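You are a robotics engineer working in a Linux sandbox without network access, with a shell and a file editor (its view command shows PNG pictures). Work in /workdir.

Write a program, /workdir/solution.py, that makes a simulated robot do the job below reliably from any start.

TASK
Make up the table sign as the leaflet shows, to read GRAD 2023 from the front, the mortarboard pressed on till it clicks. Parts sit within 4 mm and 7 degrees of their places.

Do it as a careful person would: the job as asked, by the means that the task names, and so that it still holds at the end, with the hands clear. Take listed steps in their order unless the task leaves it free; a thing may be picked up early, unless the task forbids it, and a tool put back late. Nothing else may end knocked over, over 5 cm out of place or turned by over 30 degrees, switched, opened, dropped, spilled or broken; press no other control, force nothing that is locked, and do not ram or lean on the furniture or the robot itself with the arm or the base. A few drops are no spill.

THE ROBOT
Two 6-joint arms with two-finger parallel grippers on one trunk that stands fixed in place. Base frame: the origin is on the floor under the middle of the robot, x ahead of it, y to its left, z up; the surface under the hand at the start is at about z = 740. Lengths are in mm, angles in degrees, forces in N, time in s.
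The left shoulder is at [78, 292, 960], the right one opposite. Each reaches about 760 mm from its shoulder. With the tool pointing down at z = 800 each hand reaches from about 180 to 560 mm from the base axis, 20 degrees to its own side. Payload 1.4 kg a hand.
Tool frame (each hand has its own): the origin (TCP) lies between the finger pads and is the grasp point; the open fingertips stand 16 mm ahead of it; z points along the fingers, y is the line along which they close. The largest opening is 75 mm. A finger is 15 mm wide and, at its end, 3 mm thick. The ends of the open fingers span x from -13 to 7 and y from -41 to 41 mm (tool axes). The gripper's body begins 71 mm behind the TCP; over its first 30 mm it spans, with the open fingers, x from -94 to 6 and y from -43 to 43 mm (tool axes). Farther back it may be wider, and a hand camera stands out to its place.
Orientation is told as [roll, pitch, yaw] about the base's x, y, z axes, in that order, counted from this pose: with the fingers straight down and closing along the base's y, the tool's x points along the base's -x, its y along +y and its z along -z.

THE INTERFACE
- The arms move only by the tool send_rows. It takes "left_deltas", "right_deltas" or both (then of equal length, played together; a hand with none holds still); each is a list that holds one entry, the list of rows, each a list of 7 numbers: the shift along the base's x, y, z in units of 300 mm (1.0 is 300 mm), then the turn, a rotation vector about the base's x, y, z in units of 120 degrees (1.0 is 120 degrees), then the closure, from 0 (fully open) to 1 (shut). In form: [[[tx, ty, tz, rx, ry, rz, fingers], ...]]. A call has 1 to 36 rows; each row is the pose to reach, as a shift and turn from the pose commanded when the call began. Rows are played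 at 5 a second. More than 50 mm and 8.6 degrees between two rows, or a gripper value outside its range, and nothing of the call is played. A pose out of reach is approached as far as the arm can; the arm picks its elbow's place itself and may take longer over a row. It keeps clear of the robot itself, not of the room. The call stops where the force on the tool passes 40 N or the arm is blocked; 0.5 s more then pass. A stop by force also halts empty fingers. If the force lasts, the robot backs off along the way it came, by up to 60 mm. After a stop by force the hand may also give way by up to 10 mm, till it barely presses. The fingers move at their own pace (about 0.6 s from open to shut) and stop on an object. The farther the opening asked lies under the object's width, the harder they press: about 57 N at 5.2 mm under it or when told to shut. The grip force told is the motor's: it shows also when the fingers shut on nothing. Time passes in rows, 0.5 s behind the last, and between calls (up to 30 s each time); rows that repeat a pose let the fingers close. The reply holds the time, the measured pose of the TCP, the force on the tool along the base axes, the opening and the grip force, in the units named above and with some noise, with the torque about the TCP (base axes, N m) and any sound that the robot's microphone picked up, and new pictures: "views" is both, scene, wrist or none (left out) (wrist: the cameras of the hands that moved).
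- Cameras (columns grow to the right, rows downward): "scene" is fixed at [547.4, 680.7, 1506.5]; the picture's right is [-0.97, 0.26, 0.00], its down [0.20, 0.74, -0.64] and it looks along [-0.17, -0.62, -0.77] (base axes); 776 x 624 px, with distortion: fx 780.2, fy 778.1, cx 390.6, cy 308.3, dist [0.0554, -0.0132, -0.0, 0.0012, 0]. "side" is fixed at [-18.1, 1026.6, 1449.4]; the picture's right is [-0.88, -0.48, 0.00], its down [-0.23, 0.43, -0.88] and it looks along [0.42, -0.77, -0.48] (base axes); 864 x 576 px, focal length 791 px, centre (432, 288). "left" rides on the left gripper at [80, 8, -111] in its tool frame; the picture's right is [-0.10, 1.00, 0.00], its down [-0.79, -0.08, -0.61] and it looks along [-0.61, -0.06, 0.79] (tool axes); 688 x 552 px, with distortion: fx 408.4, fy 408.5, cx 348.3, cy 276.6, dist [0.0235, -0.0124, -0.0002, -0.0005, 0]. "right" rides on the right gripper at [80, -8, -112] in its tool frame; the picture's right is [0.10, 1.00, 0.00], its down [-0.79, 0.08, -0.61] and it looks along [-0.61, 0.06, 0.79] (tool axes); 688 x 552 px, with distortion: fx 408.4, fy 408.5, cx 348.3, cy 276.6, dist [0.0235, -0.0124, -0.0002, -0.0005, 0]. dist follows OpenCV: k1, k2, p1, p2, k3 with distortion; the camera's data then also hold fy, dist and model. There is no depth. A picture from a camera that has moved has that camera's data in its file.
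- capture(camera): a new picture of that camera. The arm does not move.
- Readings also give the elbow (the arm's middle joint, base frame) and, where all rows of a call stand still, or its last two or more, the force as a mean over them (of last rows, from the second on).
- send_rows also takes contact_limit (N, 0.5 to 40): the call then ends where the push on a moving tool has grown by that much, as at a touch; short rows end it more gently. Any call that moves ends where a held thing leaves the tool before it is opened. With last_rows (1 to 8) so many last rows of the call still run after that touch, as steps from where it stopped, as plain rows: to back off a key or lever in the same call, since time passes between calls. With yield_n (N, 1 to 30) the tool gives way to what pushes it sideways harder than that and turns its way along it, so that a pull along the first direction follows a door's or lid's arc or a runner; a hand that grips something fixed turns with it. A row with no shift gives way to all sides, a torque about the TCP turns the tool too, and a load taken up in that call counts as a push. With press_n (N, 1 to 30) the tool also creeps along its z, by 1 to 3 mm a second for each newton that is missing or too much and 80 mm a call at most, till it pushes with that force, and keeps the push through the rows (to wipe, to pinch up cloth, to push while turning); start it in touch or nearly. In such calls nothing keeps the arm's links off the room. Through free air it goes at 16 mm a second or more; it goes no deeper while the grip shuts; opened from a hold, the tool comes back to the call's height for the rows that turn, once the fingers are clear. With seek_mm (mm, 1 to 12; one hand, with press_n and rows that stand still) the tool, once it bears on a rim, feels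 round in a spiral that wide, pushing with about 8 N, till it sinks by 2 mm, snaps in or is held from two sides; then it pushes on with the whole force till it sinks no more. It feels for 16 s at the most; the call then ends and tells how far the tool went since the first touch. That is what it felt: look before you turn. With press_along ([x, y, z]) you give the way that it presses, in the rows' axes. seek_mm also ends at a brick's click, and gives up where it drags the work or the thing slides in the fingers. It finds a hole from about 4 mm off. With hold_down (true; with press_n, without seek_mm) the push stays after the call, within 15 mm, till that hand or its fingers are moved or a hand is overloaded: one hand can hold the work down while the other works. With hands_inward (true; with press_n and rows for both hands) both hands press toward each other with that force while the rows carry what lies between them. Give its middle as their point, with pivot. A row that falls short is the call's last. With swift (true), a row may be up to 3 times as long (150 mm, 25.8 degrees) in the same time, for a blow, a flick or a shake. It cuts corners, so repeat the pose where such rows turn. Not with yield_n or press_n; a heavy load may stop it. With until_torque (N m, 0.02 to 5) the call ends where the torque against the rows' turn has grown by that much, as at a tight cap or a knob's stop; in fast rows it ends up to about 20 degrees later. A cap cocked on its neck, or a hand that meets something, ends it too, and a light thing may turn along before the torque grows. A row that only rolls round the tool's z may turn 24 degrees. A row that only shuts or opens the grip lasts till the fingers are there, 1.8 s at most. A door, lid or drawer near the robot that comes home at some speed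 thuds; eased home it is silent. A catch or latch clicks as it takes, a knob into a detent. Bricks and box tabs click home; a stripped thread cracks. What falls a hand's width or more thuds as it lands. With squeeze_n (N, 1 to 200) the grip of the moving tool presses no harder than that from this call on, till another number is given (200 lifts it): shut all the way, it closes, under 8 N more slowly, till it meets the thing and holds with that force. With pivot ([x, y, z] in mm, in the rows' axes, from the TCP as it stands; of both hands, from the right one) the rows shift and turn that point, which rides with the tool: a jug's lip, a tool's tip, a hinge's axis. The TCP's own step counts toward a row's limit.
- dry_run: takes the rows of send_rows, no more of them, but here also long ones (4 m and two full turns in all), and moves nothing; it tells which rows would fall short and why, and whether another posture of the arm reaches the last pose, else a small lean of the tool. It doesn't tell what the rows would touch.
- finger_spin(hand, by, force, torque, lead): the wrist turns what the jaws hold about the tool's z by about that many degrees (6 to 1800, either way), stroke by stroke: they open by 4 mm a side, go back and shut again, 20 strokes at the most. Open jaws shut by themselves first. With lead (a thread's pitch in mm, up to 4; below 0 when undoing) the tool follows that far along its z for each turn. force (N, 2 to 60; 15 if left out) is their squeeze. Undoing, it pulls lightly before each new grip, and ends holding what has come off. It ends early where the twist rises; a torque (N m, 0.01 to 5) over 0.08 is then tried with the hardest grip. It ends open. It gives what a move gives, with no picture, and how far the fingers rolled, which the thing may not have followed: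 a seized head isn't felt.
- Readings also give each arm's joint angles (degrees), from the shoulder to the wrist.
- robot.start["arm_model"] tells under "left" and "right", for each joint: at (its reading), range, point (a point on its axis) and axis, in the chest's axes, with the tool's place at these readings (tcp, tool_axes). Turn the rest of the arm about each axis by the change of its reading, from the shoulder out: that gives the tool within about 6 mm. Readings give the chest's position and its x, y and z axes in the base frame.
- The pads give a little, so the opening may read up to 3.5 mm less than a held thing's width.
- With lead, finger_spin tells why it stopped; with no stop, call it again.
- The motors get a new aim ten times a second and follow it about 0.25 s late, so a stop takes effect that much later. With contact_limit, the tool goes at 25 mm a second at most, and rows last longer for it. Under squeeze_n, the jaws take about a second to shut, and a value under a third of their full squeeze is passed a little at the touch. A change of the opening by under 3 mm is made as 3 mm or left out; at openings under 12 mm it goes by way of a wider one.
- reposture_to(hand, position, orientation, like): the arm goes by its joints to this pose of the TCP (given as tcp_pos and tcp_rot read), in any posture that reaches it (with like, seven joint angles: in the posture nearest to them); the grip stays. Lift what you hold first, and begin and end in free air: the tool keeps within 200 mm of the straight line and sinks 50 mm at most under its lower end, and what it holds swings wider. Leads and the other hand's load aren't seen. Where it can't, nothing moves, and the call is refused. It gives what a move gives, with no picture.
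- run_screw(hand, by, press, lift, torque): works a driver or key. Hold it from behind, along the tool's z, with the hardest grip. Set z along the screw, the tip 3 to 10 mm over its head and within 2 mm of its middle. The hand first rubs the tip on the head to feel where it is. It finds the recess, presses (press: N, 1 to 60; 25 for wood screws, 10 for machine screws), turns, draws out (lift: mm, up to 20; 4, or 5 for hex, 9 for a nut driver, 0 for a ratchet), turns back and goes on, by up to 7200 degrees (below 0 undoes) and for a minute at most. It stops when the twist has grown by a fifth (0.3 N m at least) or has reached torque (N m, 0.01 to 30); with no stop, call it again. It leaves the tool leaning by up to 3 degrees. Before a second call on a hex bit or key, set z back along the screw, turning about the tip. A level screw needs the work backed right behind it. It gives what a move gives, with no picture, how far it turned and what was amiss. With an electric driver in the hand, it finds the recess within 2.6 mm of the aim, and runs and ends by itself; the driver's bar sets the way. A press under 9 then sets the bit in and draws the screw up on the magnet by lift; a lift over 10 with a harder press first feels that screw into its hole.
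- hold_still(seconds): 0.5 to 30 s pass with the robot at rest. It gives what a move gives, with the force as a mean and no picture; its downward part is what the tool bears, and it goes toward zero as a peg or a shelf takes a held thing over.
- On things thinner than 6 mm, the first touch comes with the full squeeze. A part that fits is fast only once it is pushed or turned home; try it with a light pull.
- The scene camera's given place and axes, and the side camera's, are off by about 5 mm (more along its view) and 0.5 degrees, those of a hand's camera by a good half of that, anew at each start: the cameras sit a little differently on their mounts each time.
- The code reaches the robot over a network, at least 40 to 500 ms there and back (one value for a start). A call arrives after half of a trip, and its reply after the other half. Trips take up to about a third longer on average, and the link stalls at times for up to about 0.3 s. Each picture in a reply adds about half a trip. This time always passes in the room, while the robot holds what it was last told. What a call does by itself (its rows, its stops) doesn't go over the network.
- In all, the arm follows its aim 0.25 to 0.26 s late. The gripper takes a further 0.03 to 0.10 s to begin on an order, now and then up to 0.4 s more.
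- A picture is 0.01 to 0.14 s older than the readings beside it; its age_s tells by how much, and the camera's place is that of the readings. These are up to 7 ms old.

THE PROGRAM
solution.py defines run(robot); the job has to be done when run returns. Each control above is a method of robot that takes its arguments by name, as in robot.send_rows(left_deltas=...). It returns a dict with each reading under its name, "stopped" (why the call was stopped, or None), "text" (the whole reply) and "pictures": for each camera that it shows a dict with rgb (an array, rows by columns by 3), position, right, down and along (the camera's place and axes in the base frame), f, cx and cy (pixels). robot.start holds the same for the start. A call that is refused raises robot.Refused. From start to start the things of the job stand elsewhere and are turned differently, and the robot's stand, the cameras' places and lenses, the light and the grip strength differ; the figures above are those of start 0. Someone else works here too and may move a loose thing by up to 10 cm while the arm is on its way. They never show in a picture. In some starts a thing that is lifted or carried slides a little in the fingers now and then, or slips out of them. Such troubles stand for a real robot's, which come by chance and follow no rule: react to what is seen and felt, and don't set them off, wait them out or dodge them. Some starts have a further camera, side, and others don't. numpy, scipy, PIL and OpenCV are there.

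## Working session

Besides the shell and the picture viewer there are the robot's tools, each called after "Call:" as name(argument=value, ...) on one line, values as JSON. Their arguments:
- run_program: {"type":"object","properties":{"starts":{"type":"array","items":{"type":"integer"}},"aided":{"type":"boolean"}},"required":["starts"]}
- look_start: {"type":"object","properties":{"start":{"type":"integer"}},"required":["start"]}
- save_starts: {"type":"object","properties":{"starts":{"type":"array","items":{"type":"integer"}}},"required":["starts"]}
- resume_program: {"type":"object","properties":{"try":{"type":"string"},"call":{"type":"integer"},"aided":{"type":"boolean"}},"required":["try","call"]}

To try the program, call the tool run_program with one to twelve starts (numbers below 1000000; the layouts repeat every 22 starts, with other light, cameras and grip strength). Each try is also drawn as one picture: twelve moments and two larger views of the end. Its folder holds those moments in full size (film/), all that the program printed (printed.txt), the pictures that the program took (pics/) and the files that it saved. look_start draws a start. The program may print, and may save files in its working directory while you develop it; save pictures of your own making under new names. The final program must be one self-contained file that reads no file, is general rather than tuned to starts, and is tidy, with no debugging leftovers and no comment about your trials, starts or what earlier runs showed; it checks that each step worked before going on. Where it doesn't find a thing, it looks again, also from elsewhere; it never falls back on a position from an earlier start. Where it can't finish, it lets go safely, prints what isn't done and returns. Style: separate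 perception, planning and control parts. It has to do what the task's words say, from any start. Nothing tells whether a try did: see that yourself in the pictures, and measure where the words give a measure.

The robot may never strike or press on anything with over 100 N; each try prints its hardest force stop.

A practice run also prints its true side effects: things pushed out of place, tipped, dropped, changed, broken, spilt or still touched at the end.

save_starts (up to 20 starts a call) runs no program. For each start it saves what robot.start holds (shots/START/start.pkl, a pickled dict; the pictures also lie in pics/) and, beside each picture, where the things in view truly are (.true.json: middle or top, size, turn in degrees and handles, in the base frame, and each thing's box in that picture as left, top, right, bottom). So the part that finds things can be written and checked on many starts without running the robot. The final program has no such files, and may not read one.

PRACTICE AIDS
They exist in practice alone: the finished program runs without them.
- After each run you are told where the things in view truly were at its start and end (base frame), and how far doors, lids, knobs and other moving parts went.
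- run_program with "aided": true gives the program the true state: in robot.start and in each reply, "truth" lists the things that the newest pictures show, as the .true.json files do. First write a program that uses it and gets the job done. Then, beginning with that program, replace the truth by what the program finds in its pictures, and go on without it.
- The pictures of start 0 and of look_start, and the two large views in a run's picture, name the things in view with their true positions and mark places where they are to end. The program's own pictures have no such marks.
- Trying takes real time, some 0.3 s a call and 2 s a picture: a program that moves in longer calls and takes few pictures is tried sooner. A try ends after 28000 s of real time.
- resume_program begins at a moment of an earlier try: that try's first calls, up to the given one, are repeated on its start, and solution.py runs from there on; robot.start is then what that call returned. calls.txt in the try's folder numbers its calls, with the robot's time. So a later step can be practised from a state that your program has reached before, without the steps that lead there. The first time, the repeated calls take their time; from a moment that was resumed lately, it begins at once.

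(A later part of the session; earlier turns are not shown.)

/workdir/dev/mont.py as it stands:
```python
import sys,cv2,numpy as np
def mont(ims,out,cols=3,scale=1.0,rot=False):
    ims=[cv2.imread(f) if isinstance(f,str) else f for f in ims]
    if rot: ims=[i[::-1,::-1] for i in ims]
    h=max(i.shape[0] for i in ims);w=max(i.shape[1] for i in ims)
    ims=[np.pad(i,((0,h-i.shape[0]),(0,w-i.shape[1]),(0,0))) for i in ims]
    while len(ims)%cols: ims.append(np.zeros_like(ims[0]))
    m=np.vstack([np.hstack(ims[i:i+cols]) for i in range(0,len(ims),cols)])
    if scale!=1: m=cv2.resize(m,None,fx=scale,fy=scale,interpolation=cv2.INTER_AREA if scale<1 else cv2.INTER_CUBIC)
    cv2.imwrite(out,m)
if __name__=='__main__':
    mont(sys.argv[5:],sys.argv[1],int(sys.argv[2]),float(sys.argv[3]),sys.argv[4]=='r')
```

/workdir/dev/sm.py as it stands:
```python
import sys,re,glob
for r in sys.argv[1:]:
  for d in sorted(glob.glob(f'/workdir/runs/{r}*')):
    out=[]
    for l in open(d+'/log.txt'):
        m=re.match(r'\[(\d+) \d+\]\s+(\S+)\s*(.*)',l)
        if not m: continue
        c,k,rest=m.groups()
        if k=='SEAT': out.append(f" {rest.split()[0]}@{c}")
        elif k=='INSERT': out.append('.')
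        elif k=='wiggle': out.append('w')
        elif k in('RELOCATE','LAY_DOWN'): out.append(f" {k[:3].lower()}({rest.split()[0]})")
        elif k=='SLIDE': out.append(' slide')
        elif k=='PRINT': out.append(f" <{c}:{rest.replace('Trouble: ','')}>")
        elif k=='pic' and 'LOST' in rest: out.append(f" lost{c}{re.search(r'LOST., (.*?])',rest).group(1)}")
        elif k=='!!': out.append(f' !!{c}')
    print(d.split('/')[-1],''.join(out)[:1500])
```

Call:
run_program(starts=[210,211,212,213,214,215,216,217,218,219,220,221])

```text
start 210: the program ran to its end; ended at 859 s after 490 calls; force stops 0; side effects: none; picture: runs/028_start210/film.png
truly, at the start (base frame, mm): sign plinth middle [511.0, 3.0, 779.0], turned 0.0 degrees; g-shaped letter middle [555.0, -363.0, 748.0], turned -100.0 degrees; r-shaped letter middle [560.0, 171.0, 748.0], turned -98.0 degrees; a-shaped letter middle [588.0, -259.0, 748.0], turned -109.0 degrees; d-shaped letter middle [588.0, 274.0, 748.0], turned -117.0 degrees; two-shaped numeral middle [365.0, -150.0, 748.0], turned -105.0 degrees; zero-shaped numeral middle [383.0, 216.0, 748.0], turned -94.0 degrees; two-shaped numeral middle [370.0, 116.0, 748.0], turned -91.0 degrees; three-shaped numeral middle [350.0, -295.0, 748.0], turned -97.0 degrees; mortarboard middle [614.0, -132.0, 751.0], turned -145.0 degrees
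truly, at the end (base frame, mm): sign plinth middle [359.0, 24.0, 779.0], turned 40.0 degrees; g-shaped letter middle [264.0, -17.0, 846.0], turned 40.0 degrees; r-shaped letter middle [314.0, 26.0, 846.0], turned 41.0 degrees; a-shaped letter middle [365.0, 68.0, 846.0], turned 40.0 degrees; d-shaped letter middle [415.0, 111.0, 846.0], turned 41.0 degrees; two-shaped numeral middle [371.0, -5.0, 781.0], turned 40.0 degrees; zero-shaped numeral middle [333.0, -37.0, 781.0], turned 41.0 degrees; two-shaped numeral middle [295.0, -69.0, 781.0], turned 41.0 degrees; three-shaped numeral middle [410.0, 27.0, 781.0], turned 41.0 degrees; mortarboard middle [463.0, 62.0, 791.0], turned 40.0 degrees
The sign is made up.
calls 490 pics 204 clock 858 cpu 121

start 211: the program ran to its end; ended at 917 s after 485 calls; force stops 0; side effects: none; picture: runs/028_start211/film.png
truly, at the start (base frame, mm): sign plinth middle [590.0, -83.0, 779.0], turned 93.0 degrees; g-shaped letter middle [689.0, -374.0, 748.0], turned -89.0 degrees; r-shaped letter middle [557.0, 121.0, 748.0], turned -85.0 degrees; a-shaped letter middle [613.0, -291.0, 748.0], turned -83.0 degrees; d-shaped letter middle [573.0, 245.0, 748.0], turned -109.0 degrees; two-shaped numeral middle [359.0, -297.0, 748.0], turned -66.0 degrees; zero-shaped numeral middle [449.0, 244.0, 748.0], turned -69.0 degrees; two-shaped numeral middle [391.0, 10.0, 748.0], turned -79.0 degrees; three-shaped numeral middle [476.0, -421.0, 748.0], turned -103.0 degrees; mortarboard middle [469.0, -158.0, 751.0], turned 88.0 degrees
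truly, at the end (base frame, mm): sign plinth middle [358.0, -74.0, 779.0], turned 113.0 degrees; g-shaped letter middle [369.0, -177.0, 846.0], turned 113.0 degrees; r-shaped letter middle [344.0, -116.0, 846.0], turned 113.0 degrees; a-shaped letter middle [318.0, -56.0, 846.0], turned 113.0 degrees; d-shaped letter middle [292.0, 6.0, 846.0], turned 113.0 degrees; two-shaped numeral middle [389.0, -71.0, 781.0], turned 113.0 degrees; zero-shaped numeral middle [409.0, -117.0, 781.0], turned 113.0 degrees; two-shaped numeral middle [428.0, -163.0, 781.0], turned 113.0 degrees; three-shaped numeral middle [370.0, -25.0, 781.0], turned 112.0 degrees; mortarboard middle [354.0, 36.0, 791.0], turned 113.0 degrees
Trouble: the D isn't where it should be
The sign is made up.
calls 485 pics 200 clock 916 cpu 92

start 212: the program ran to its end; ended at 935 s after 446 calls; force stops 0; side effects: none; picture: runs/028_start212/film.png
truly, at the start (base frame, mm): sign plinth middle [463.0, -34.0, 779.0], turned -171.0 degrees; g-shaped letter middle [557.0, -395.0, 748.0], turned -83.0 degrees; r-shaped letter middle [667.0, 105.0, 748.0], turned -71.0 degrees; a-shaped letter middle [550.0, -178.0, 748.0], turned -62.0 degrees; d-shaped letter middle [624.0, 247.0, 748.0], turned -79.0 degrees; two-shaped numeral middle [335.0, -210.0, 748.0], turned -63.0 degrees; zero-shaped numeral middle [407.0, 233.0, 748.0], turned -117.0 degrees; two-shaped numeral middle [558.0, 148.0, 748.0], turned -122.0 degrees; three-shaped numeral middle [506.0, -291.0, 748.0], turned -80.0 degrees; mortarboard middle [344.0, -302.0, 751.0], turned -74.0 degrees
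truly, at the end (base frame, mm): sign plinth middle [357.0, -22.0, 779.0], turned 129.0 degrees; g-shaped letter middle [397.0, -118.0, 846.0], turned 129.0 degrees; r-shaped letter middle [355.0, -67.0, 846.0], turned 129.0 degrees; a-shaped letter middle [313.0, -16.0, 846.0], turned 129.0 degrees; d-shaped letter middle [272.0, 36.0, 846.0], turned 129.0 degrees; two-shaped numeral middle [386.0, -10.0, 781.0], turned 129.0 degrees; zero-shaped numeral middle [418.0, -49.0, 781.0], turned 128.0 degrees; two-shaped numeral middle [450.0, -88.0, 781.0], turned 129.0 degrees; three-shaped numeral middle [355.0, 28.0, 781.0], turned 129.0 degrees; mortarboard middle [322.0, 82.0, 791.0], turned 129.0 degrees
The sign is made up.
calls 446 pics 188 clock 933 cpu 94

start 213: the program ran to its end; ended at 1016 s after 507 calls; force stops 0; side effects: none; picture: runs/028_start213/film.png
truly, at the start (base frame, mm): sign plinth middle [573.0, -66.0, 779.0], turned -79.0 degrees; g-shaped letter middle [647.0, -383.0, 748.0], turned -128.0 degrees; r-shaped letter middle [563.0, 142.0, 748.0], turned -96.0 degrees; a-shaped letter middle [668.0, -282.0, 748.0], turned -89.0 degrees; d-shaped letter middle [560.0, 265.0, 748.0], turned -75.0 degrees; two-shaped numeral middle [487.0, -286.0, 748.0], turned -119.0 degrees; zero-shaped numeral middle [315.0, 112.0, 748.0], turned -46.0 degrees; two-shaped numeral middle [360.0, 16.0, 748.0], turned -99.0 degrees; three-shaped numeral middle [511.0, -362.0, 748.0], turned -95.0 degrees; mortarboard middle [312.0, -146.0, 751.0], turned 141.0 degrees
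truly, at the end (base frame, mm): sign plinth middle [332.0, 35.0, 779.0], turned -62.0 degrees; g-shaped letter middle [312.0, 136.0, 846.0], turned -62.0 degrees; r-shaped letter middle [343.0, 78.0, 846.0], turned -62.0 degrees; a-shaped letter middle [374.0, 20.0, 846.0], turned -62.0 degrees; d-shaped letter middle [405.0, -38.0, 846.0], turned -62.0 degrees; two-shaped numeral middle [255.0, 117.0, 781.0], turned -61.0 degrees; zero-shaped numeral middle [278.0, 73.0, 781.0], turned -63.0 degrees; two-shaped numeral middle [301.0, 29.0, 781.0], turned -62.0 degrees; three-shaped numeral middle [325.0, -15.0, 781.0], turned -62.0 degrees; mortarboard middle [347.0, -75.0, 791.0], turned -62.0 degrees
Trouble: the 0 isn't where it was
Trouble: the A slipped from the right hand
The sign is made up.
calls 507 pics 210 clock 1014 cpu 112

start 214: the program ran to its end; ended at 825 s after 457 calls; force stops 0; side effects: none; picture: runs/028_start214/film.png
truly, at the start (base frame, mm): sign plinth middle [507.0, -79.0, 779.0], turned 93.0 degrees; g-shaped letter middle [592.0, -414.0, 748.0], turned -80.0 degrees; r-shaped letter middle [598.0, 155.0, 748.0], turned -78.0 degrees; a-shaped letter middle [566.0, -284.0, 748.0], turned -92.0 degrees; d-shaped letter middle [638.0, 239.0, 748.0], turned -82.0 degrees; two-shaped numeral middle [395.0, -285.0, 748.0], turned -58.0 degrees; zero-shaped numeral middle [352.0, 215.0, 748.0], turned -52.0 degrees; two-shaped numeral middle [445.0, 134.0, 748.0], turned -81.0 degrees; three-shaped numeral middle [479.0, -406.0, 748.0], turned -104.0 degrees; mortarboard middle [330.0, -170.0, 751.0], turned 45.0 degrees
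truly, at the end (base frame, mm): sign plinth middle [338.0, -57.0, 779.0], turned 115.0 degrees; g-shaped letter middle [353.0, -160.0, 846.0], turned 115.0 degrees; r-shaped letter middle [325.0, -100.0, 846.0], turned 115.0 degrees; a-shaped letter middle [297.0, -40.0, 846.0], turned 115.0 degrees; d-shaped letter middle [269.0, 20.0, 846.0], turned 115.0 degrees; two-shaped numeral middle [369.0, -53.0, 781.0], turned 115.0 degrees; zero-shaped numeral middle [390.0, -99.0, 781.0], turned 115.0 degrees; two-shaped numeral middle [411.0, -144.0, 781.0], turned 115.0 degrees; three-shaped numeral middle [348.0, -8.0, 781.0], turned 115.0 degrees; mortarboard middle [329.0, 53.0, 791.0], turned 115.0 degrees
The sign is made up.
calls 457 pics 191 clock 825 cpu 92

start 215: the program ran to its end; ended at 1837 s after 834 calls; force stops 0; side effects: none; picture: runs/028_start215/film.png
truly, at the start (base frame, mm): sign plinth middle [515.0, 66.0, 779.0], turned -179.0 degrees; g-shaped letter middle [609.0, -264.0, 748.0], turned -90.0 degrees; r-shaped letter middle [571.0, 205.0, 748.0], turned -54.0 degrees; a-shaped letter middle [609.0, -156.0, 748.0], turned -91.0 degrees; d-shaped letter middle [703.0, 304.0, 748.0], turned -100.0 degrees; two-shaped numeral middle [364.0, -148.0, 748.0], turned -68.0 degrees; zero-shaped numeral middle [531.0, 364.0, 748.0], turned -62.0 degrees; two-shaped numeral middle [462.0, 265.0, 748.0], turned -123.0 degrees; three-shaped numeral middle [471.0, -315.0, 748.0], turned -88.0 degrees; mortarboard middle [323.0, -60.0, 751.0], turned -149.0 degrees
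truly, at the end (base frame, mm): sign plinth middle [363.0, 63.0, 779.0], turned -179.0 degrees; g-shaped letter middle [462.0, 35.0, 846.0], turned -179.0 degrees; r-shaped letter middle [396.0, 33.0, 846.0], turned -179.0 degrees; a-shaped letter middle [330.0, 32.0, 846.0], turned -179.0 degrees; d-shaped letter middle [265.0, 30.0, 846.0], turned -179.0 degrees; two-shaped numeral middle [471.0, 95.0, 781.0], turned -179.0 degrees; zero-shaped numeral middle [421.0, 94.0, 781.0], turned -179.0 degrees; two-shaped numeral middle [371.0, 93.0, 781.0], turned -179.0 degrees; three-shaped numeral middle [321.0, 92.0, 781.0], turned -179.0 degrees; mortarboard middle [258.0, 98.0, 791.0], turned -178.0 degrees
Trouble: the 0 isn't where it was
Trouble: the 3 isn't where it should be
The sign is made up.
calls 834 pics 376 clock 1836 cpu 396

start 216: the program ran to its end; ended at 957 s after 493 calls; force stops 0; side effects: none; picture: runs/028_start216/film.png
truly, at the start (base frame, mm): sign plinth middle [602.0, -90.0, 779.0], turned -87.0 degrees; g-shaped letter middle [652.0, -431.0, 748.0], turned -126.0 degrees; r-shaped letter middle [552.0, 122.0, 748.0], turned -80.0 degrees; a-shaped letter middle [554.0, -292.0, 748.0], turned -86.0 degrees; d-shaped letter middle [661.0, 195.0, 748.0], turned -93.0 degrees; two-shaped numeral middle [440.0, -322.0, 748.0], turned -107.0 degrees; zero-shaped numeral middle [523.0, 217.0, 748.0], turned -91.0 degrees; two-shaped numeral middle [395.0, -27.0, 748.0], turned -76.0 degrees; three-shaped numeral middle [534.0, -360.0, 748.0], turned -82.0 degrees; mortarboard middle [374.0, -111.0, 751.0], turned 80.0 degrees
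truly, at the end (base frame, mm): sign plinth middle [357.0, 99.0, 779.0], turned -48.0 degrees; g-shaped letter middle [313.0, 192.0, 846.0], turned -48.0 degrees; r-shaped letter middle [357.0, 143.0, 846.0], turned -48.0 degrees; a-shaped letter middle [401.0, 94.0, 846.0], turned -48.0 degrees; d-shaped letter middle [445.0, 45.0, 846.0], turned -48.0 degrees; two-shaped numeral middle [261.0, 159.0, 781.0], turned -48.0 degrees; zero-shaped numeral middle [295.0, 122.0, 781.0], turned -48.0 degrees; two-shaped numeral middle [328.0, 85.0, 781.0], turned -48.0 degrees; three-shaped numeral middle [362.0, 48.0, 781.0], turned -48.0 degrees; mortarboard middle [398.0, -4.0, 791.0], turned -48.0 degrees
Trouble: the 2 has slid in the fingers
The sign is made up.
calls 493 pics 202 clock 955 cpu 95

start 217: the program ran to its end; ended at 1717 s after 770 calls; force stops 0; side effects: none; picture: runs/028_start217/film.png
truly, at the start (base frame, mm): sign plinth middle [590.0, -41.0, 779.0], turned 116.0 degrees; g-shaped letter middle [584.0, -422.0, 748.0], turned -83.0 degrees; r-shaped letter middle [582.0, 175.0, 748.0], turned -89.0 degrees; a-shaped letter middle [656.0, -250.0, 748.0], turned -86.0 degrees; d-shaped letter middle [566.0, 258.0, 748.0], turned -97.0 degrees; two-shaped numeral middle [475.0, -287.0, 748.0], turned -108.0 degrees; zero-shaped numeral middle [379.0, 220.0, 748.0], turned -59.0 degrees; two-shaped numeral middle [358.0, 58.0, 748.0], turned -58.0 degrees; three-shaped numeral middle [380.0, -243.0, 748.0], turned -49.0 degrees; mortarboard middle [383.0, -108.0, 751.0], turned 73.0 degrees
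truly, at the end (base frame, mm): sign plinth middle [333.0, -24.0, 779.0], turned 95.0 degrees; g-shaped letter middle [313.0, -125.0, 846.0], turned 96.0 degrees; r-shaped letter middle [307.0, -60.0, 846.0], turned 95.0 degrees; a-shaped letter middle [301.0, 6.0, 846.0], turned 95.0 degrees; d-shaped letter middle [294.0, 79.0, 852.0], turned 94.0 degrees; two-shaped numeral middle [475.0, -287.0, 748.0], turned -108.0 degrees; zero-shaped numeral middle [379.0, 220.0, 748.0], turned -59.0 degrees; two-shaped numeral middle [251.0, 209.0, 748.0], turned 19.0 degrees; three-shaped numeral middle [380.0, -243.0, 748.0], turned -49.0 degrees; mortarboard middle [278.0, -303.0, 751.0], turned 20.0 degrees
Trouble: the R isn't where it should be
Trouble: the D isn't where it was
Trouble: can't find the D
Trouble: the D isn't where it was
Trouble: can't find the D
Trouble: the D isn't where it was
Trouble: the D isn't where it was
Trouble: can't find the D
Trouble: can't find the D
Trouble: the D isn't where it was
Trouble: the D isn't where it was
Trouble: the D isn't where it was
Trouble: can't find the D
Trouble: can't find the D
Not in place: D, 2, 0, 2, 3, cap
calls 770 pics 373 clock 1717 cpu 401

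start 218: the program ran to its end; ended at 1012 s after 507 calls; force stops 0; side effects: none; picture: runs/028_start218/film.png
truly, at the start (base frame, mm): sign plinth middle [461.0, -9.0, 779.0], turned 150.0 degrees; g-shaped letter middle [641.0, -398.0, 748.0], turned -80.0 degrees; r-shaped letter middle [558.0, 173.0, 748.0], turned -99.0 degrees; a-shaped letter middle [546.0, -225.0, 748.0], turned -86.0 degrees; d-shaped letter middle [679.0, 256.0, 748.0], turned -102.0 degrees; two-shaped numeral middle [423.0, -290.0, 748.0], turned -103.0 degrees; zero-shaped numeral middle [421.0, 252.0, 748.0], turned -92.0 degrees; two-shaped numeral middle [421.0, 183.0, 748.0], turned -113.0 degrees; three-shaped numeral middle [513.0, -372.0, 748.0], turned -46.0 degrees; mortarboard middle [417.0, -194.0, 751.0], turned 19.0 degrees
truly, at the end (base frame, mm): sign plinth middle [335.0, 42.0, 779.0], turned 110.0 degrees; g-shaped letter middle [341.0, -61.0, 846.0], turned 110.0 degrees; r-shaped letter middle [318.0, 1.0, 846.0], turned 109.0 degrees; a-shaped letter middle [296.0, 63.0, 846.0], turned 110.0 degrees; d-shaped letter middle [271.0, 133.0, 852.0], turned 110.0 degrees; two-shaped numeral middle [367.0, 44.0, 781.0], turned 110.0 degrees; zero-shaped numeral middle [384.0, -4.0, 781.0], turned 110.0 degrees; two-shaped numeral middle [401.0, -50.0, 781.0], turned 109.0 degrees; three-shaped numeral middle [350.0, 91.0, 781.0], turned 110.0 degrees; mortarboard middle [336.0, 153.0, 791.0], turned 110.0 degrees
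Trouble: the D isn't where it should be
Trouble: the D isn't where it should be
The sign is made up.
calls 507 pics 206 clock 1010 cpu 97

start 219: the program ran to its end; ended at 994 s after 540 calls; force stops 0; side effects: none; picture: runs/028_start219/film.png
truly, at the start (base frame, mm): sign plinth middle [582.0, -107.0, 779.0], turned -65.0 degrees; g-shaped letter middle [552.0, -450.0, 748.0], turned -87.0 degrees; r-shaped letter middle [549.0, 103.0, 748.0], turned -77.0 degrees; a-shaped letter middle [646.0, -320.0, 748.0], turned -77.0 degrees; d-shaped letter middle [563.0, 199.0, 748.0], turned -93.0 degrees; two-shaped numeral middle [535.0, -328.0, 748.0], turned -128.0 degrees; zero-shaped numeral middle [350.0, 181.0, 748.0], turned -64.0 degrees; two-shaped numeral middle [437.0, 100.0, 748.0], turned -92.0 degrees; three-shaped numeral middle [324.0, -279.0, 748.0], turned -71.0 degrees; mortarboard middle [358.0, -72.0, 751.0], turned -108.0 degrees
truly, at the end (base frame, mm): sign plinth middle [350.0, 47.0, 779.0], turned -61.0 degrees; g-shaped letter middle [328.0, 147.0, 846.0], turned -61.0 degrees; r-shaped letter middle [360.0, 90.0, 846.0], turned -61.0 degrees; a-shaped letter middle [392.0, 33.0, 846.0], turned -61.0 degrees; d-shaped letter middle [424.0, -25.0, 846.0], turned -61.0 degrees; two-shaped numeral middle [270.0, 127.0, 781.0], turned -61.0 degrees; zero-shaped numeral middle [295.0, 83.0, 781.0], turned 119.0 degrees; two-shaped numeral middle [319.0, 40.0, 781.0], turned -61.0 degrees; three-shaped numeral middle [344.0, -4.0, 781.0], turned -61.0 degrees; mortarboard middle [367.0, -63.0, 791.0], turned -61.0 degrees
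Trouble: no free route for the right arm
Trouble: no free route for the right arm
Trouble: no free route for the right arm
The sign is made up.
calls 540 pics 219 clock 994 cpu 122

start 220: the program ran to its end; ended at 949 s after 499 calls; force stops 0; side effects: none; picture: runs/028_start220/film.png
truly, at the start (base frame, mm): sign plinth middle [482.0, 68.0, 779.0], turned -13.0 degrees; g-shaped letter middle [670.0, -337.0, 748.0], turned -71.0 degrees; r-shaped letter middle [591.0, 206.0, 748.0], turned -89.0 degrees; a-shaped letter middle [563.0, -223.0, 748.0], turned -84.0 degrees; d-shaped letter middle [630.0, 310.0, 748.0], turned -104.0 degrees; two-shaped numeral middle [574.0, -154.0, 748.0], turned -87.0 degrees; zero-shaped numeral middle [441.0, 313.0, 748.0], turned -62.0 degrees; two-shaped numeral middle [471.0, 231.0, 748.0], turned -109.0 degrees; three-shaped numeral middle [358.0, -300.0, 748.0], turned -63.0 degrees; mortarboard middle [516.0, -76.0, 751.0], turned 167.0 degrees
truly, at the end (base frame, mm): sign plinth middle [359.0, 47.0, 779.0], turned 48.0 degrees; g-shaped letter middle [270.0, -7.0, 846.0], turned 47.0 degrees; r-shaped letter middle [314.0, 42.0, 846.0], turned 48.0 degrees; a-shaped letter middle [358.0, 91.0, 846.0], turned 48.0 degrees; d-shaped letter middle [403.0, 140.0, 846.0], turned 48.0 degrees; two-shaped numeral middle [375.0, 20.0, 781.0], turned 48.0 degrees; zero-shaped numeral middle [341.0, -17.0, 781.0], turned 49.0 degrees; two-shaped numeral middle [308.0, -54.0, 781.0], turned 48.0 degrees; three-shaped numeral middle [408.0, 57.0, 781.0], turned 48.0 degrees; mortarboard middle [457.0, 98.0, 791.0], turned 48.0 degrees
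Trouble: the G slipped from the right hand
Trouble: the D slipped from the left hand
The sign is made up.
calls 499 pics 206 clock 947 cpu 97

start 221: the program ran to its end; ended at 916 s after 488 calls; force stops 0; side effects: none; picture: runs/028_start221/film.png
truly, at the start (base frame, mm): sign plinth middle [450.0, -1.0, 779.0], turned 180.0 degrees; g-shaped letter middle [576.0, -414.0, 748.0], turned -90.0 degrees; r-shaped letter middle [584.0, 134.0, 748.0], turned -79.0 degrees; a-shaped letter middle [624.0, -264.0, 748.0], turned -104.0 degrees; d-shaped letter middle [701.0, 173.0, 748.0], turned -101.0 degrees; two-shaped numeral middle [509.0, -206.0, 748.0], turned -89.0 degrees; zero-shaped numeral middle [480.0, 217.0, 748.0], turned -76.0 degrees; two-shaped numeral middle [583.0, 229.0, 748.0], turned -124.0 degrees; three-shaped numeral middle [380.0, -248.0, 748.0], turned -88.0 degrees; mortarboard middle [392.0, -150.0, 751.0], turned -138.0 degrees
truly, at the end (base frame, mm): sign plinth middle [340.0, 104.0, 779.0], turned 119.0 degrees; g-shaped letter middle [362.0, 2.0, 846.0], turned 119.0 degrees; r-shaped letter middle [330.0, 60.0, 846.0], turned 119.0 degrees; a-shaped letter middle [297.0, 118.0, 846.0], turned 119.0 degrees; d-shaped letter middle [265.0, 175.0, 846.0], turned 119.0 degrees; two-shaped numeral middle [370.0, 110.0, 781.0], turned 119.0 degrees; zero-shaped numeral middle [395.0, 67.0, 781.0], turned 119.0 degrees; two-shaped numeral middle [419.0, 23.0, 781.0], turned 119.0 degrees; three-shaped numeral middle [346.0, 154.0, 781.0], turned 119.0 degrees; mortarboard middle [322.0, 213.0, 791.0], turned 119.0 degrees
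Trouble: the G isn't where it was
Trouble: the G slipped from the right hand
Trouble: the 2 isn't where it should be
The sign is made up.
calls 488 pics 206 clock 915 cpu 111
```

```bash
cd /workdir; python3 dev/sm.py 028; cat dev/lg.sh
```

```text
028_start210  slide rel(2) lay(2) G@70. R@116. A@169. D@211. 2@258. 0@300.w.w 2@355. 3@399. rel(cap) lay(cap) rel(cap) lay(cap) cap@467. <490:The sign is made up.>
028_start211  slide rel(2) lay(2) rel(cap) lay(cap) G@99. R@147. A@192.w D@239. <244:the D isn't where it should be> D@244.w. lost256['3'] 2@297. 0@345. 2@389. 3@431. cap@461. <485:The sign is made up.>
028_start212  slide G@55. R@100. A@143. D@192. 2@235. 0@281.w 2@331. 3@373. rel(cap) lay(cap) cap@422. <446:The sign is made up.>
028_start213  slide rel(R) lay(R) rel(0) <26:the 0 isn't where it was> slide rel(0) lay(0) rel(2) lay(2) G@105. R@148. !!181 <181:the A slipped from the right hand> A@210. D@256. 2@301.w.w.w 0@364. 2@406. 3@449. cap@481. <507:The sign is made up.>
028_start214  slide rel(cap) lay(cap) G@71.w R@120. A@163.w D@206. 2@249. 0@299. 2@341.w. 3@397.w. cap@434. <457:The sign is made up.>
028_start215  slide G@146. R@240. A@332.w D@432. 2@527.w <601:the 0 isn't where it was> 0@629. 2@678. 3@725.w. <740:the 3 isn't where it should be> lay(3) 3@760.w. rel(cap) lay(cap) cap@815. <834:The sign is made up.>
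028_start216  slide rel(R) lay(R) rel(2) lay(2) G@90. R@131. A@178. rel(D) lay(D) D@243. 2@289. 0@333. <369:the 2 has slid in the fingers> 2@383. 3@425.w. cap@468. <493:The sign is made up.>
028_start217  slide rel(2) lay(2) rel(cap) lay(cap) G@83. R@133. <139:the R isn't where it should be> R@139. A@185. D@234.w. lost253['3']w lost285['2'] rel(D) lost305['D'] <305:the D isn't where it was> <357:can't find the D> lost374['2'] lost411['D'] <411:the D isn't where it was> <471:can't find the D> rel(D) lost485['D'] <485:the D isn't where it was> lost500['D'] <500:the D isn't where it was> <552:can't find the D> <603:can't find the D> rel(D) lost629['D'] <629:the D isn't where it was> rel(D) lost652['D'] <652:the D isn't where it was> lost667['D'] <667:the D isn't where it was> <719:can't find the D> <770:can't find the D> <770:Not in place: D, 2, 0, 2, 3, cap>
028_start218  slide G@55.w R@102. A@150. D@198. <204:the D isn't where it should be> D@204. <208:the D isn't where it should be> D@208.w.w.w.w.w 2@302. 0@345. 2@389. 3@432. rel(cap) lay(cap) cap@481. <507:The sign is made up.>
028_start219  slide rel(R) lay(R) rel(0) lay(0) rel(2) lay(2) rel(cap) lay(cap) G@122. R@164. A@207. D@249. 2@294. <325:no free route for the right arm> <327:no free route for the right arm> <329:no free route for the right arm> lay(0) 0@364. 2@413.w.w.w 3@480. cap@513.w <540:The sign is made up.>
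028_start220  slide !!42 <42:the G slipped from the right hand> G@75. R@125. A@172. !!201 <201:the D slipped from the left hand> D@229. 2@274.w. 0@326.w. 2@377. 3@427.w rel(cap) lay(cap) cap@476. <499:The sign is made up.>
028_start221  slide <34:the G isn't where it was> !!50 <50:the G slipped from the right hand> G@82. R@127. A@173.w. D@226. lost243['2'] 2@275. 0@319. 2@367. <373:the 2 isn't where it should be> 2@373. 3@414. rel(cap) lay(cap) cap@465. <488:The sign is made up.>
#!/bin/bash
# usage: lg.sh run from_call to_call
awk -v a=$2 -v b=$3 '{n=substr($1,2)+0} /^\[/ && n>=a && n<=b' /workdir/runs/$1/log.txt | sed -E 's/ (G|R|A|D|2|0|3|ca):0\.[0-9]+//g; s/ err \[[-0-9., ]+\] \[/ [/; s/  +/ /g; s/\[ /[/g' | grep -v 'travel . \[-20. -5' | cut -c1-${4:-170}
```

```bash
cd /workdir; dev/lg.sh 028_start218 185 270 210
```

```text
[185 389] pic 76 left D*:0.81 Dheld[-0.7 -0.2 -0.2 -0.3 0.4 -0.2] 0.1s
[185 389] HAND_OVER D y[3, 0, 70]z[0.34, -0.0, -0.94]c-1o30 m32
[186 395] travel l [49. 45. 96. -48. 89. -72.] [515.8 -161.5 945. ]
[187 395] pic 77 left D*:0.78 Dheld[-0.8 -0.1 -0.1 -0.2 0.3 -0.2] 0.1s
[188 401] travel r [-18. 42. 74. 79. 33. 92.] [495.3 -281.1 983.7]
[189 401] pic 78 right D*:0.93 pl:0.83 Dheld[-0.8 -0.1 -0.4 -0.1 0.3 -0.2] 0.2s
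[190 401] pic 79 left D*:0.73 Dheld[-0.8 -0.1 -0.1 -0.1 0.2 -0.2] 0.1s
[191 404] glide r 24.2 err [1.4 -0.7 -0.6 -0.3 0. -0.1] F [2.3 -2.2 -0.2] w 30.4
[192 404] pic 80 right D*:0.95 pl:0.86 Dheld[-0.8 -0.1 -0.1 -0.1 0.3 -0.2] 0.2s
[193 407] glide r 28.3 err [-0.3 0.3 0.1 0.2 0.1 -0.1] F [2.5 -2. -0.8] w 30.4
[194 409] grip r 16.0 15.5 True moved [-0.7 0.2 0.5 0. -0. 0.2]
[196 413] glide l 50.0 err [0.8 -1.3 3.1 -0.4 -0.4 0.1] F [1.8 -1.8 -1.8] w 74.1
[197 413] pic 81 left D*:0.85 Dheld[0.1 0.4 0.7 -1.2 -0.1 0.2] 0.1s
[198 413] pic 82 right D*:0.97 pl:0.83 Dheld[0.1 1. 0.1 -1. 0.2 0.2] 0.3s
[198 413] SEAT D 3
[201 432] travel r [61. 42. 58. 67. 76. -48.] [267.6 122.5 926.2]
[202 432] pic 83 right pl*:0.90 | MISS Dseat[-2.7 -0.1 45.2 -0. 0.3 -0.1] 0.1s
[202 432] WATCH_FACE left D
[202 432] INSERT D 3 
[203 432] pic 84 scene pl*:0.85 | MISS Dseat[-2.7 -0.1 45.2 -0. 0.3 -0.1] 0.2s
[204 432] pic 85 right pl*:0.87 | MISS Dseat[-2.6 -0.1 45.3 -0. 0.3 -0.1] 0.2s
[204 432] PRINT Trouble: the D isn't where it should be
[204 432] SEAT D 3
[205 436] travel r [61. 42. 58. 67. 76. -48.] [266.8 121.8 926.5]
[206 436] pic 86 right pl*:0.87 D*:0.65 Dseat[-1.2 1.3 46.1 0.2 1.3 -0.3] 0.2s
[206 436] WATCH_FACE left D
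[206 436] INSERT D 3 
[207 436] pic 87 scene pl*:0.86 | MISS Dseat[-1.2 1.3 46.1 0.2 1.3 -0.3] 0.2s
[208 436] pic 88 right pl*:0.89 | MISS Dseat[-1.1 1.3 46. 0.2 1.4 -0.3] 0.1s
[208 436] PRINT Trouble: the D isn't where it should be
[208 436] SEAT D 3
[209 440] travel r [61. 41. 60. 66. 75. -49.] [266.2 121.5 923.2]
[210 440] pic 89 right pl*:0.89 | MISS Dseat[0.2 2.3 43. 0.1 0.4 0.1] 0.1s
[210 440] WATCH_FACE left D
[210 440] INSERT D 3 
[211 440] pic 90 scene pl*:0.85 | MISS Dseat[0.2 2.3 43. 0.1 0.4 0.1] 0.2s
[212 440] pic 91 right pl*:0.89 D*:0.66 Dseat[0.5 2.2 43.1 0. -0.1 0.1] 0.2s
[213 444] glide r 22.2 err [0.8 -0.8 1.2 -0.1 -0.1 0. ] F [-0.6 0.7 0.6] w 15.3
[214 444] pic 92 right pl*:0.98 | MISS Dseat[-1.6 -0.4 21.7 -0. 0.1 0. ] 0.2s
[215 447] glide r 3.6 err [0.9 -1.4 -0.9 -0.1 -0. -0.1] F [0.5 -0.7 0.5] w 15.3
[216 448] glide r 1.9 err [-0.4 -1.8 -2.2 -0.4 0.3 -0.1] F [-1. -3.2 -1.4] w 15.3
[217 450] glide r 2.8 err [0.6 -0.3 0.1 -0.1 0. 0. ] F [-1.1 -0.6 -1.9] w 15.3
[218 452] glide r 12.7 err [0.2 1.6 10.6 0.8 -0.5 -0.2] F [2.4 2.2 7.8] w 15.3
[219 458] wiggle r moved [-0.2 3.7 -1.9 0.8 -0.2 0.2] F [-0.7 -2.3 3.7]
[220 459] glide r 9.8 err [-2. 0.1 -7.2 -0.4 0.1 0.2] F [-2.5 -3.2 -0.3] w 15.3
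[220 459] INSERT D 3 
[221 459] pic 93 scene pl*:0.87 | MISS Dseat[0.3 2.1 15.8 0.2 0.3 0.2] 0.2s
[222 459] pic 94 right pl*:0.92 D*:0.91 Dseat[1.1 3. 14.1 -0.1 -0.2 0.7] 0.2s
[223 462] glide r 7.7 err [-1.2 -0.2 -3. -0.6 0.3 0.1] F [-1.7 -2.6 -1.2] w 15.3
[224 464] glide r 3.2 err [0.4 -0.9 -3.4 -0.4 0.3 -0.1] F [0.6 2. -0.6] w 15.3
[225 466] glide r 3.5 err [0.9 -1.2 1.4 0.2 -0.3 0.1] F [2.4 3.2 0.1] w 15.3
[226 466] pic 95 right pl*:0.97 D*:0.94 Dseat[-2.3 -2.2 22.5 -0.8 0.1 0.3] 0.2s
[227 468] glide r 4.7 err [1.1 0.3 3.6 0.5 -0.3 -0. ] F [-1.6 -2.2 0. ] w 15.3
[228 469] glide r 3.8 err [-0.3 -1.8 -3.8 -0.6 0.4 -0. ] F [-0.5 -0.7 -0.7] w 15.3
[229 471] glide r 4.2 err [-0.3 -1.7 -4.3 -0.6 0.4 -0.1] F [1.9 1.8 -1.3] w 15.3
[230 473] glide r 4.7 err [0.5 -0.3 0.8 0. -0.2 0.1] F [0.1 -1.2 -1.9] w 15.3
[231 475] glide r 13.3 err [0.4 0.9 8. 0.2 -0.3 -0. ] F [1.8 2.4 5.4] w 15.3
[232 480] wiggle r moved [-0.4 0.4 -1.1 0.5 -0. -0.1] F [0.7 -0.1 4.4]
[233 482] glide r 10.2 err [-1.7 -1.9 -7.5 -0.8 0.5 0.2] F [-2.7 -3.5 -1. ] w 15.3
[233 482] INSERT D 3 
[234 482] pic 96 scene pl*:0.86 | MISS Dseat[-2. 3.2 15.5 0.7 0.5 0.2] 0.2s
[235 482] pic 97 right pl*:0.94 D*:0.86 Dseat[-3. 2.9 15.4 0.7 0.7 0.1] 0.2s
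[236 485] glide r 6.3 err [1.5 2.4 -0.1 0.4 -0.2 0. ] F [1.1 0.9 -0.8] w 15.3
[237 487] glide r 2.9 err [-0.7 -2.8 0.1 -0.4 -0. 0. ] F [0.6 0.1 -0.6] w 15.3
[238 488] glide r 2.9 err [-0.4 0.1 1. 0.1 0.1 -0.2] F [-2.3 -2.4 -0.8] w 15.3
[239 488] pic 98 right pl*:0.98 D*:0.94 Dseat[0.1 0.4 22.1 0. -0.1 -0.3] 0.2s
[240 491] glide r 3.7 err [1.8 0.9 2.5 0.2 -0.2 -0.1] F [1.7 1.8 -0.5] w 15.3
[241 492] glide r 3.2 err [0.2 -1.5 -2. -0.2 0.1 -0. ] F [2.5 3.4 0. ] w 15.3
[242 494] glide r 2.5 err [-0.5 -2.5 -1.3 -0.5 0.3 0. ] F [0.3 -1. -1.8] w 15.3
[243 496] glide r 2.9 err [1. 2.1 1.6 0.4 -0.4 -0. ] F [2.4 1.9 -0.4] w 15.3
[244 497] glide r 2.8 err [-1.6 -1.3 -2.6 -0.3 0.3 0.1] F [0.9 0.9 0.2] w 15.3
[245 499] glide r 3.3 err [-1.9 -2.3 -0.7 -0.6 0.3 0.1] F [-1.9 -3. -1.9] w 15.3
[246 501] glide r 12.1 err [-1.1 -1.2 7.5 -0.2 0.3 -0.1] F [1.7 3. 6.2] w 15.3
[247 507] wiggle r moved [0.7 2.7 -2. 0.9 -0.2 -0.4] F [-0.8 -0.4 3.4]
[248 508] glide r 11.6 err [-1. -2.7 -7.4 -0.8 0.1 0.1] F [-2.7 -3.8 -0.6] w 15.3
[248 508] INSERT D 3 
[249 508] pic 99 scene pl*:0.85 | MISS Dseat[-3.2 2.4 15.5 0.4 0.7 0.1] 0.2s
[250 508] pic 100 right pl*:0.91 D*:0.89 Dseat[-5.3 2.9 15.9 0.4 2.9 0.3] 0.2s
[251 511] glide r 5.8 err [-1.7 -2.1 -4.4 -0.8 0.2 0.3] F [1.6 1.7 -1.9] w 15.3
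[252 513] glide r 5.2 err [-0.1 0.1 0.5 0.2 -0.1 0. ] F [-0.2 -0.2 -1.7] w 15.3
[253 513] pic 101 right pl*:0.96 D*:0.74 Dseat[-0.1 -0.3 21.8 -0.1 -0. -0.2] 0.2s
[254 515] glide r 3.5 err [0.9 1.6 3.6 0.5 -0.5 -0.2] F [-1.9 -1.6 -0.9] w 15.3
[255 517] glide r 4.0 err [0.1 -0.7 -1.5 -0.3 0.3 0.3] F [-2.4 -1.4 -1.4] w 15.3
[256 518] glide r 1.6 err [-0.3 -1.4 -3.5 -0.2 0.3 0.1] F [2.1 3.4 -0.3] w 15.3
[257 520] glide r 3.7 err [0.3 -2.4 -2.1 -0.3 0. -0.1] F [0.3 1.5 -1.9] w 15.3
[258 522] glide r 3.2 err [-0.4 -1.5 -0.5 -0.1 0.3 -0. ] F [-1.8 -2.6 -1.6] w 15.3
[259 523] glide r 1.6 err [1.3 1.6 1.4 0.3 -0.1 -0.1] F [-2.6 -3.6 -1.1] w 15.3
[260 525] glide r 14.0 err [0.1 0.3 7.3 0.6 -0.3 -0.2] F [2.3 2.1 6.7] w 15.3
[261 531] wiggle r moved [0.2 0.9 -0.2 0.2 -0. 0.1] F [-0.3 -0.7 4.1]
[262 533] glide r 10.1 err [-1. -2.1 -8.3 -0.9 0.6 -0.1] F [-1.3 -3.7 -1.3] w 15.3
[262 533] INSERT D 3 
[263 533] pic 102 scene pl*:0.85 | MISS Dseat[-2.5 2.8 14.7 0.8 0.6 -0.1] 0.2s
[264 533] pic 103 right pl*:0.95 D*:0.80 Dseat[-2.5 3. 14.3 1.2 0.6 -0.3] 0.2s
[265 536] glide r 7.1 err [-0.6 -1.2 -3.2 -0.6 0.1 -0.1] F [1.9 2.7 -0.2] w 15.3
[266 537] glide r 3.4 err [-0. 0.9 1.2 0.3 -0.2 0.3] F [1.1 3.1 -0.6] w 15.3
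[267 537] pic 104 right pl*:1.00 D*:0.81 Dseat[1.1 -0.9 22.5 -0.4 -0.2 0.2] 0.1s
[268 540] glide r 4.1 err [0.6 0.4 1.2 0.3 -0.1 -0.2] F [-0.6 -2.2 0. ] w 15.3
[269 541] glide r 1.4 err [0.7 -0.4 0. 0. -0.1 0.1] F [-0.2 -0.2 -0.2] w 15.3
[270 543] glide r 12.5 err [0.2 -0.5 6.1 0.2 -0.2 0. ] F [0.1 -0.4 4.7] w 15.3
```

```bash
cd /workdir; dev/lg.sh 028_start217 222 312 210
```

```text
[222 400] travel r [-20. 39. 78. 77. 30. 91.] [494.2 -278.1 985.2]
[223 400] pic 89 right D*:0.90 pl:0.77 Dheld[-0.6 -0.1 0.4 0. -0.1 0.2] 0.2s
[224 400] pic 90 left D*:0.65 Dheld[-0.7 -0. 0.6 0.1 -0.3 0.1] 0.2s
[225 403] glide r 22.6 err [1. -2.8 -1.2 -0.2 0. -0.3] F [3.1 -1.6 -0.3] w 29.4
[226 404] glide r 3.2 err [-1.3 0.8 0.1 0.2 0.6 -0.3] F [1.6 -1.5 -1.3] w 29.4
[227 404] pic 91 right D*:0.77 pl:0.73 Dheld[-0.6 0. 0.2 0.2 0.2 0.2] 0.2s
[228 406] glide r 27.6 err [1.3 -0.8 2.3 0.1 -0.5 0. ] F [-0.9 -0.3 0.6] w 29.4
[229 407] glide r 2.7 err [0.5 0.1 -1.4 -0. 0.2 -0.3] F [-0.1 -1. 0.2] w 29.4
[230 409] grip r 16.0 15.2 True moved [-0.1 0.1 -0.3 0.1 0.2 0. ]
[232 413] glide l 50.0 err [-0.6 -2.3 -0.6 0.3 0.3 -0.2] F [1.9 -2.4 -1.1] w 74.1
[233 413] pic 92 left D*:0.66 Dheld[-0.5 0.1 -1. -0.4 -0.3 -0.2] 0.2s
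[234 413] pic 93 right pl:0.73 | MISS Dheld[-0.4 0.3 -1.2 -0.3 -0.3 -0.3] 0.2s
[234 413] SEAT D 3
[237 429] travel r [55. 31. 76. 57. 75. -39.] [296.8 71.8 924.1]
[238 429] pic 94 right pl*:0.83 D*:0.67 Dseat[-2.6 -2.4 43.3 0.2 0.4 -0.6] 0.2s
[238 429] WATCH_FACE left D
[239 433] travel l [-14. 1. 108. 75. 48. -58.] [311.3 279.8 979.2]
[239 433] INSERT D 3 
[240 433] pic 95 left pl*:0.61 | MISS Dseat[-2.7 -2.1 42.7 0.2 0.4 -0.6] 0.5s
[241 433] pic 96 right pl*:0.92 D*:0.66 Dseat[-2.6 -1.9 42.5 0.2 0.5 -0.7] 0.1s
[242 436] glide r 21.7 err [-0.2 -0.4 0.8 -0.1 0. 0.1] F [-0.7 0.4 -0.2] w 15.2
[243 436] pic 97 right pl*:0.94 D*:0.55 Dseat[-0.4 0.2 21.3 0. 0.2 -0. ] 0.1s
[244 437] glide r 2.8 err [-0.5 -0.6 -0.9 -0.4 0.2 0.2] F [0. -1.1 1. ] w 15.2
[245 439] glide r 1.2 err [-0.4 -0.4 -3.3 -0.2 0.1 0.2] F [0.6 1.3 -0.1] w 15.2
[246 440] glide r 3.3 err [-0.9 -1.2 -1.8 -0.3 0.3 -0. ] F [0.7 -0.6 -2.2] w 15.2
[247 442] glide r 2.4 err [1.1 0.1 1.9 0.1 -0.3 -0.4] F [0. 1.5 -2.6] w 15.2
[248 443] glide r 2.2 err [0.9 1. 2. 0.3 -0.2 -0. ] F [0.1 0.2 1.3] w 15.2
[249 444] glide r 2.4 err [-1.3 -2. -1.9 -0.3 0.3 0.2] F [1.1 0. 0.2] w 15.2
[250 446] glide r 10.9 err [-1.3 -1.6 8.1 -0.4 -0. -0.1] F [-0.2 0.3 6.5] w 15.2
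[251 451] wiggle r moved [2. 5.1 -3. 1.1 -0.6 0. ] F [0.2 0.1 3.6]
[252 453] glide r 12.4 err [-1.9 -0.2 -2.5 -0.5 0.2 0.3] F [0.7 0.3 -1.8] w 15.2
[252 453] INSERT D 3 
[253 453] pic 98 left pl*:0.69 D*:0.68 ('LOST', ['3']) Dseat[-3.3 3.4 22.9 0.2 4.7 0.3] 1.1s
[254 453] pic 99 right pl*:0.89 | MISS Dseat[-3.4 2.8 22.8 0.1 4.5 0.3] 0.2s
[255 456] glide r 4.1 err [-0.9 0.6 1.2 -0.4 0.3 -0. ] F [2.4 2.2 0.3] w 15.2
[256 456] pic 100 right pl*:0.95 | MISS Dseat[0.5 0.7 22.5 0.2 0.3 -0.1] 0.4s
[257 458] glide r 4.2 err [0.1 -0.8 2.2 0.4 -0.2 0. ] F [3.3 5.2 -0.6] w 15.2
[258 460] glide r 14.7 err [0.5 -0.5 9.3 0.3 -0.1 -0.1] F [1.3 1. 5.3] w 15.2
[259 465] wiggle r moved [0.9 8.2 -5.9 1.5 -0.1 -0.1] F [-0.3 0.8 1.9]
[260 467] glide r 13.0 err [1.3 7.2 9.2 1.7 -0.4 0.1] F [0.9 2.5 6.1] w 15.5
[262 471] glide r 55.0 err [0.1 -0.1 -1.7 -0.2 -0.1 0. ] F [-0.6 0.4 -2.2] w 30.4
[263 471] pic 101 left pl*:0.63 | MISS Dseat[0. 0. 0. 0. 0. -0.] 1.1s
[264 471] pic 102 right | MISS Dseat[0. 0. 0. 0. 0. -0.] 0.2s
[264 471] INSPECT D
[265 478] WATCH_FACE left D
[266 481] travel l [31. 17. 93. 68. 60. -88.] [346.6 78.5 949.3]
[267 481] pic 103 left pl*:0.62 | MISS ('NEW', ['3']) Dseat[0. 0. 0. -0. -0. 0.] 0.7s
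[268 487] WATCH_FACE right D
[269 492] travel r [39. 23. 89. 48. 53. -90.] [370.1 33.6 948.4]
[270 492] pic 104 right pl*:0.76 | MISS Dseat[0. 0. 0. -0. 0. 0.] 0.3s
[270 492] SURVEY
[272 498] pic 105 scene pl:0.82 1.0s
[273 498] pic 106 left 0.1s
[274 498] pic 107 right pl:0.85 4.3s
[274 498] GLANCE left 
[275 508] travel l [34. 21. 98. 24. 92. -58.] [482.9 66.8 938.4]
[276 508] pic 108 left pl:0.64 3.4s
[277 508] pic 109 scene pl:0.88 1.0s
[278 517] GLANCE right 
[279 522] travel r [39. 29. 84. 47. 94. -80.] [461.6 -43.9 929.7]
[280 522] pic 110 right pl:0.71 0.2s
[281 522] pic 111 scene pl:0.86 1.1s
[282 528] GLANCE left 
[283 531] travel l [3. 19. 98. 50. 90. -9.] [419.6 291.6 907.3]
[284 531] pic 112 left 0.1s
[285 531] pic 113 scene pl:0.86 ('LOST', ['2']) 2.6s
[286 537] GLANCE right 
[287 540] travel r [9. 25. 91. 53. 98. -32.] [448.5 -285. 912.2]
[288 540] pic 114 right pl:0.88 0.2s
[289 540] pic 115 scene pl:0.89 1.0s
[290 545] GLANCE left 
[291 549] travel l [40. 20. 91. 55. 81. -57.] [376.4 50.5 941.5]
[292 549] pic 116 left 3.9s
[293 549] pic 117 scene pl:0.87 2.6s
[294 560] GLANCE right 
[295 565] travel r [54. 12. 98. 50. 94. -67.] [330.6 -12.5 964.6]
[296 565] pic 118 right pl:0.73 ('NEW', ['D']) 1.5s
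[297 565] pic 119 scene pl:0.81 2.0s
[298 574] GLANCE left 
[299 578] travel l [32. 37. 87. 16. 118. -79.] [577.6 112.5 931.8]
[300 578] pic 120 left ('NEW', ['2']) 0.5s
[301 578] pic 121 scene pl:0.87 0.3s
[302 584] RELOCATE D 3
[302 584] PULLPLAN [30.6 -25.7 0. ] left y[36, 2, 82]z[-0.78, -0.05, -0.62]c-1o0 m30
[302 584] COME_DOWN D left y[36, 2, 82]z[-0.78, -0.05, -0.62]c-1o0 m30
[303 590] travel l [26. -2. 133. 51. 88. -61.] [266.2 238.7 870.8]
[304 590] pic 122 scene pl:0.84 0.2s
[305 590] pic 123 left pl:0.70 | MISS ('LOST', ['D']) D? 0.3s
[305 590] PRINT Trouble: the D isn't where it was
[305 590] SURVEY
[307 595] pic 124 scene pl:0.83 1.7s
[308 595] pic 125 left 0.2s
[309 595] pic 126 right pl:0.81 3.3s
[309 595] GLANCE left 
[310 605] travel l [36. 24. 97. 32. 92. -57.] [456.6 68.7 910.8]
[311 605] pic 127 left pl:0.62 1.4s
[312 605] pic 128 scene pl:0.87 1.7s
```

```bash
cd /workdir; dev/lg.sh 028_start218 270 285 210; python3 dev/mont.py /tmp/m.png 3 0.6 n runs/028_start218/o08[36]_right.jpg runs/028_start218/o09[257]_right.jpg runs/028_start218/o104_right.jpg;  python3 dev/mont.py /tmp/m2.png 3 0.6 n runs/028_start217/o09[5-9]_*.jpg runs/028_start217/o101_*.jpg
```

```text
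[270 543] glide r 12.5 err [0.2 -0.5 6.1 0.2 -0.2 0. ] F [0.1 -0.4 4.7] w 15.3
[271 549] wiggle r moved [-2.1 6.8 -4.7 1.1 -0. 0.3] F [-1. 1.4 3. ]
[272 551] glide r 11.6 err [-3. 7.5 7.5 1.7 -0.3 0.5] F [-2.2 -0.5 4.8] w 15.3
[274 555] glide r 55.0 err [0. -1.8 -5.9 -0.6 0.3 0. ] F [-0.6 -0.5 0. ] w 30.3
[275 555] pic 105 scene pl*:0.84 D*:0.55 Dseat[0.1 0.4 -0.9 -0.7 1.7 -0.2] 0.2s
[276 555] pic 106 right D*:0.71 | MISS Dseat[0.2 0.4 -2.2 -0.2 2.3 0.1] 0.1s
[276 555] SURVEY
[278 562] pic 107 scene pl:0.87 0.2s
[279 562] pic 108 left pl:0.88 0.1s
[280 562] pic 109 right 0.1s
[280 562] COME_DOWN 2 left x[0, -3, 8]z[-0.0, 0.98, -0.17]c-1o58 m106
[281 570] travel l [19. 44. 84. 60. 91. -4.] [393.5 193.4 816.3]
[282 570] pic 110 scene pl:0.88 0.2s
[283 570] pic 111 left 2*:0.87 pl:0.74 2[414.4 183.7 748.1]@-113 0.1s
[284 573] glide l 36.2 err [-1.4 -0.1 -1.7 0.1 0.2 -0.2] F [-0.4 -0.4 0.7] w 58.1
[285 573] pic 112 left 2*:0.88 pl:0.79 2[414.4 183.7 748.1]@-113 0.2s
```

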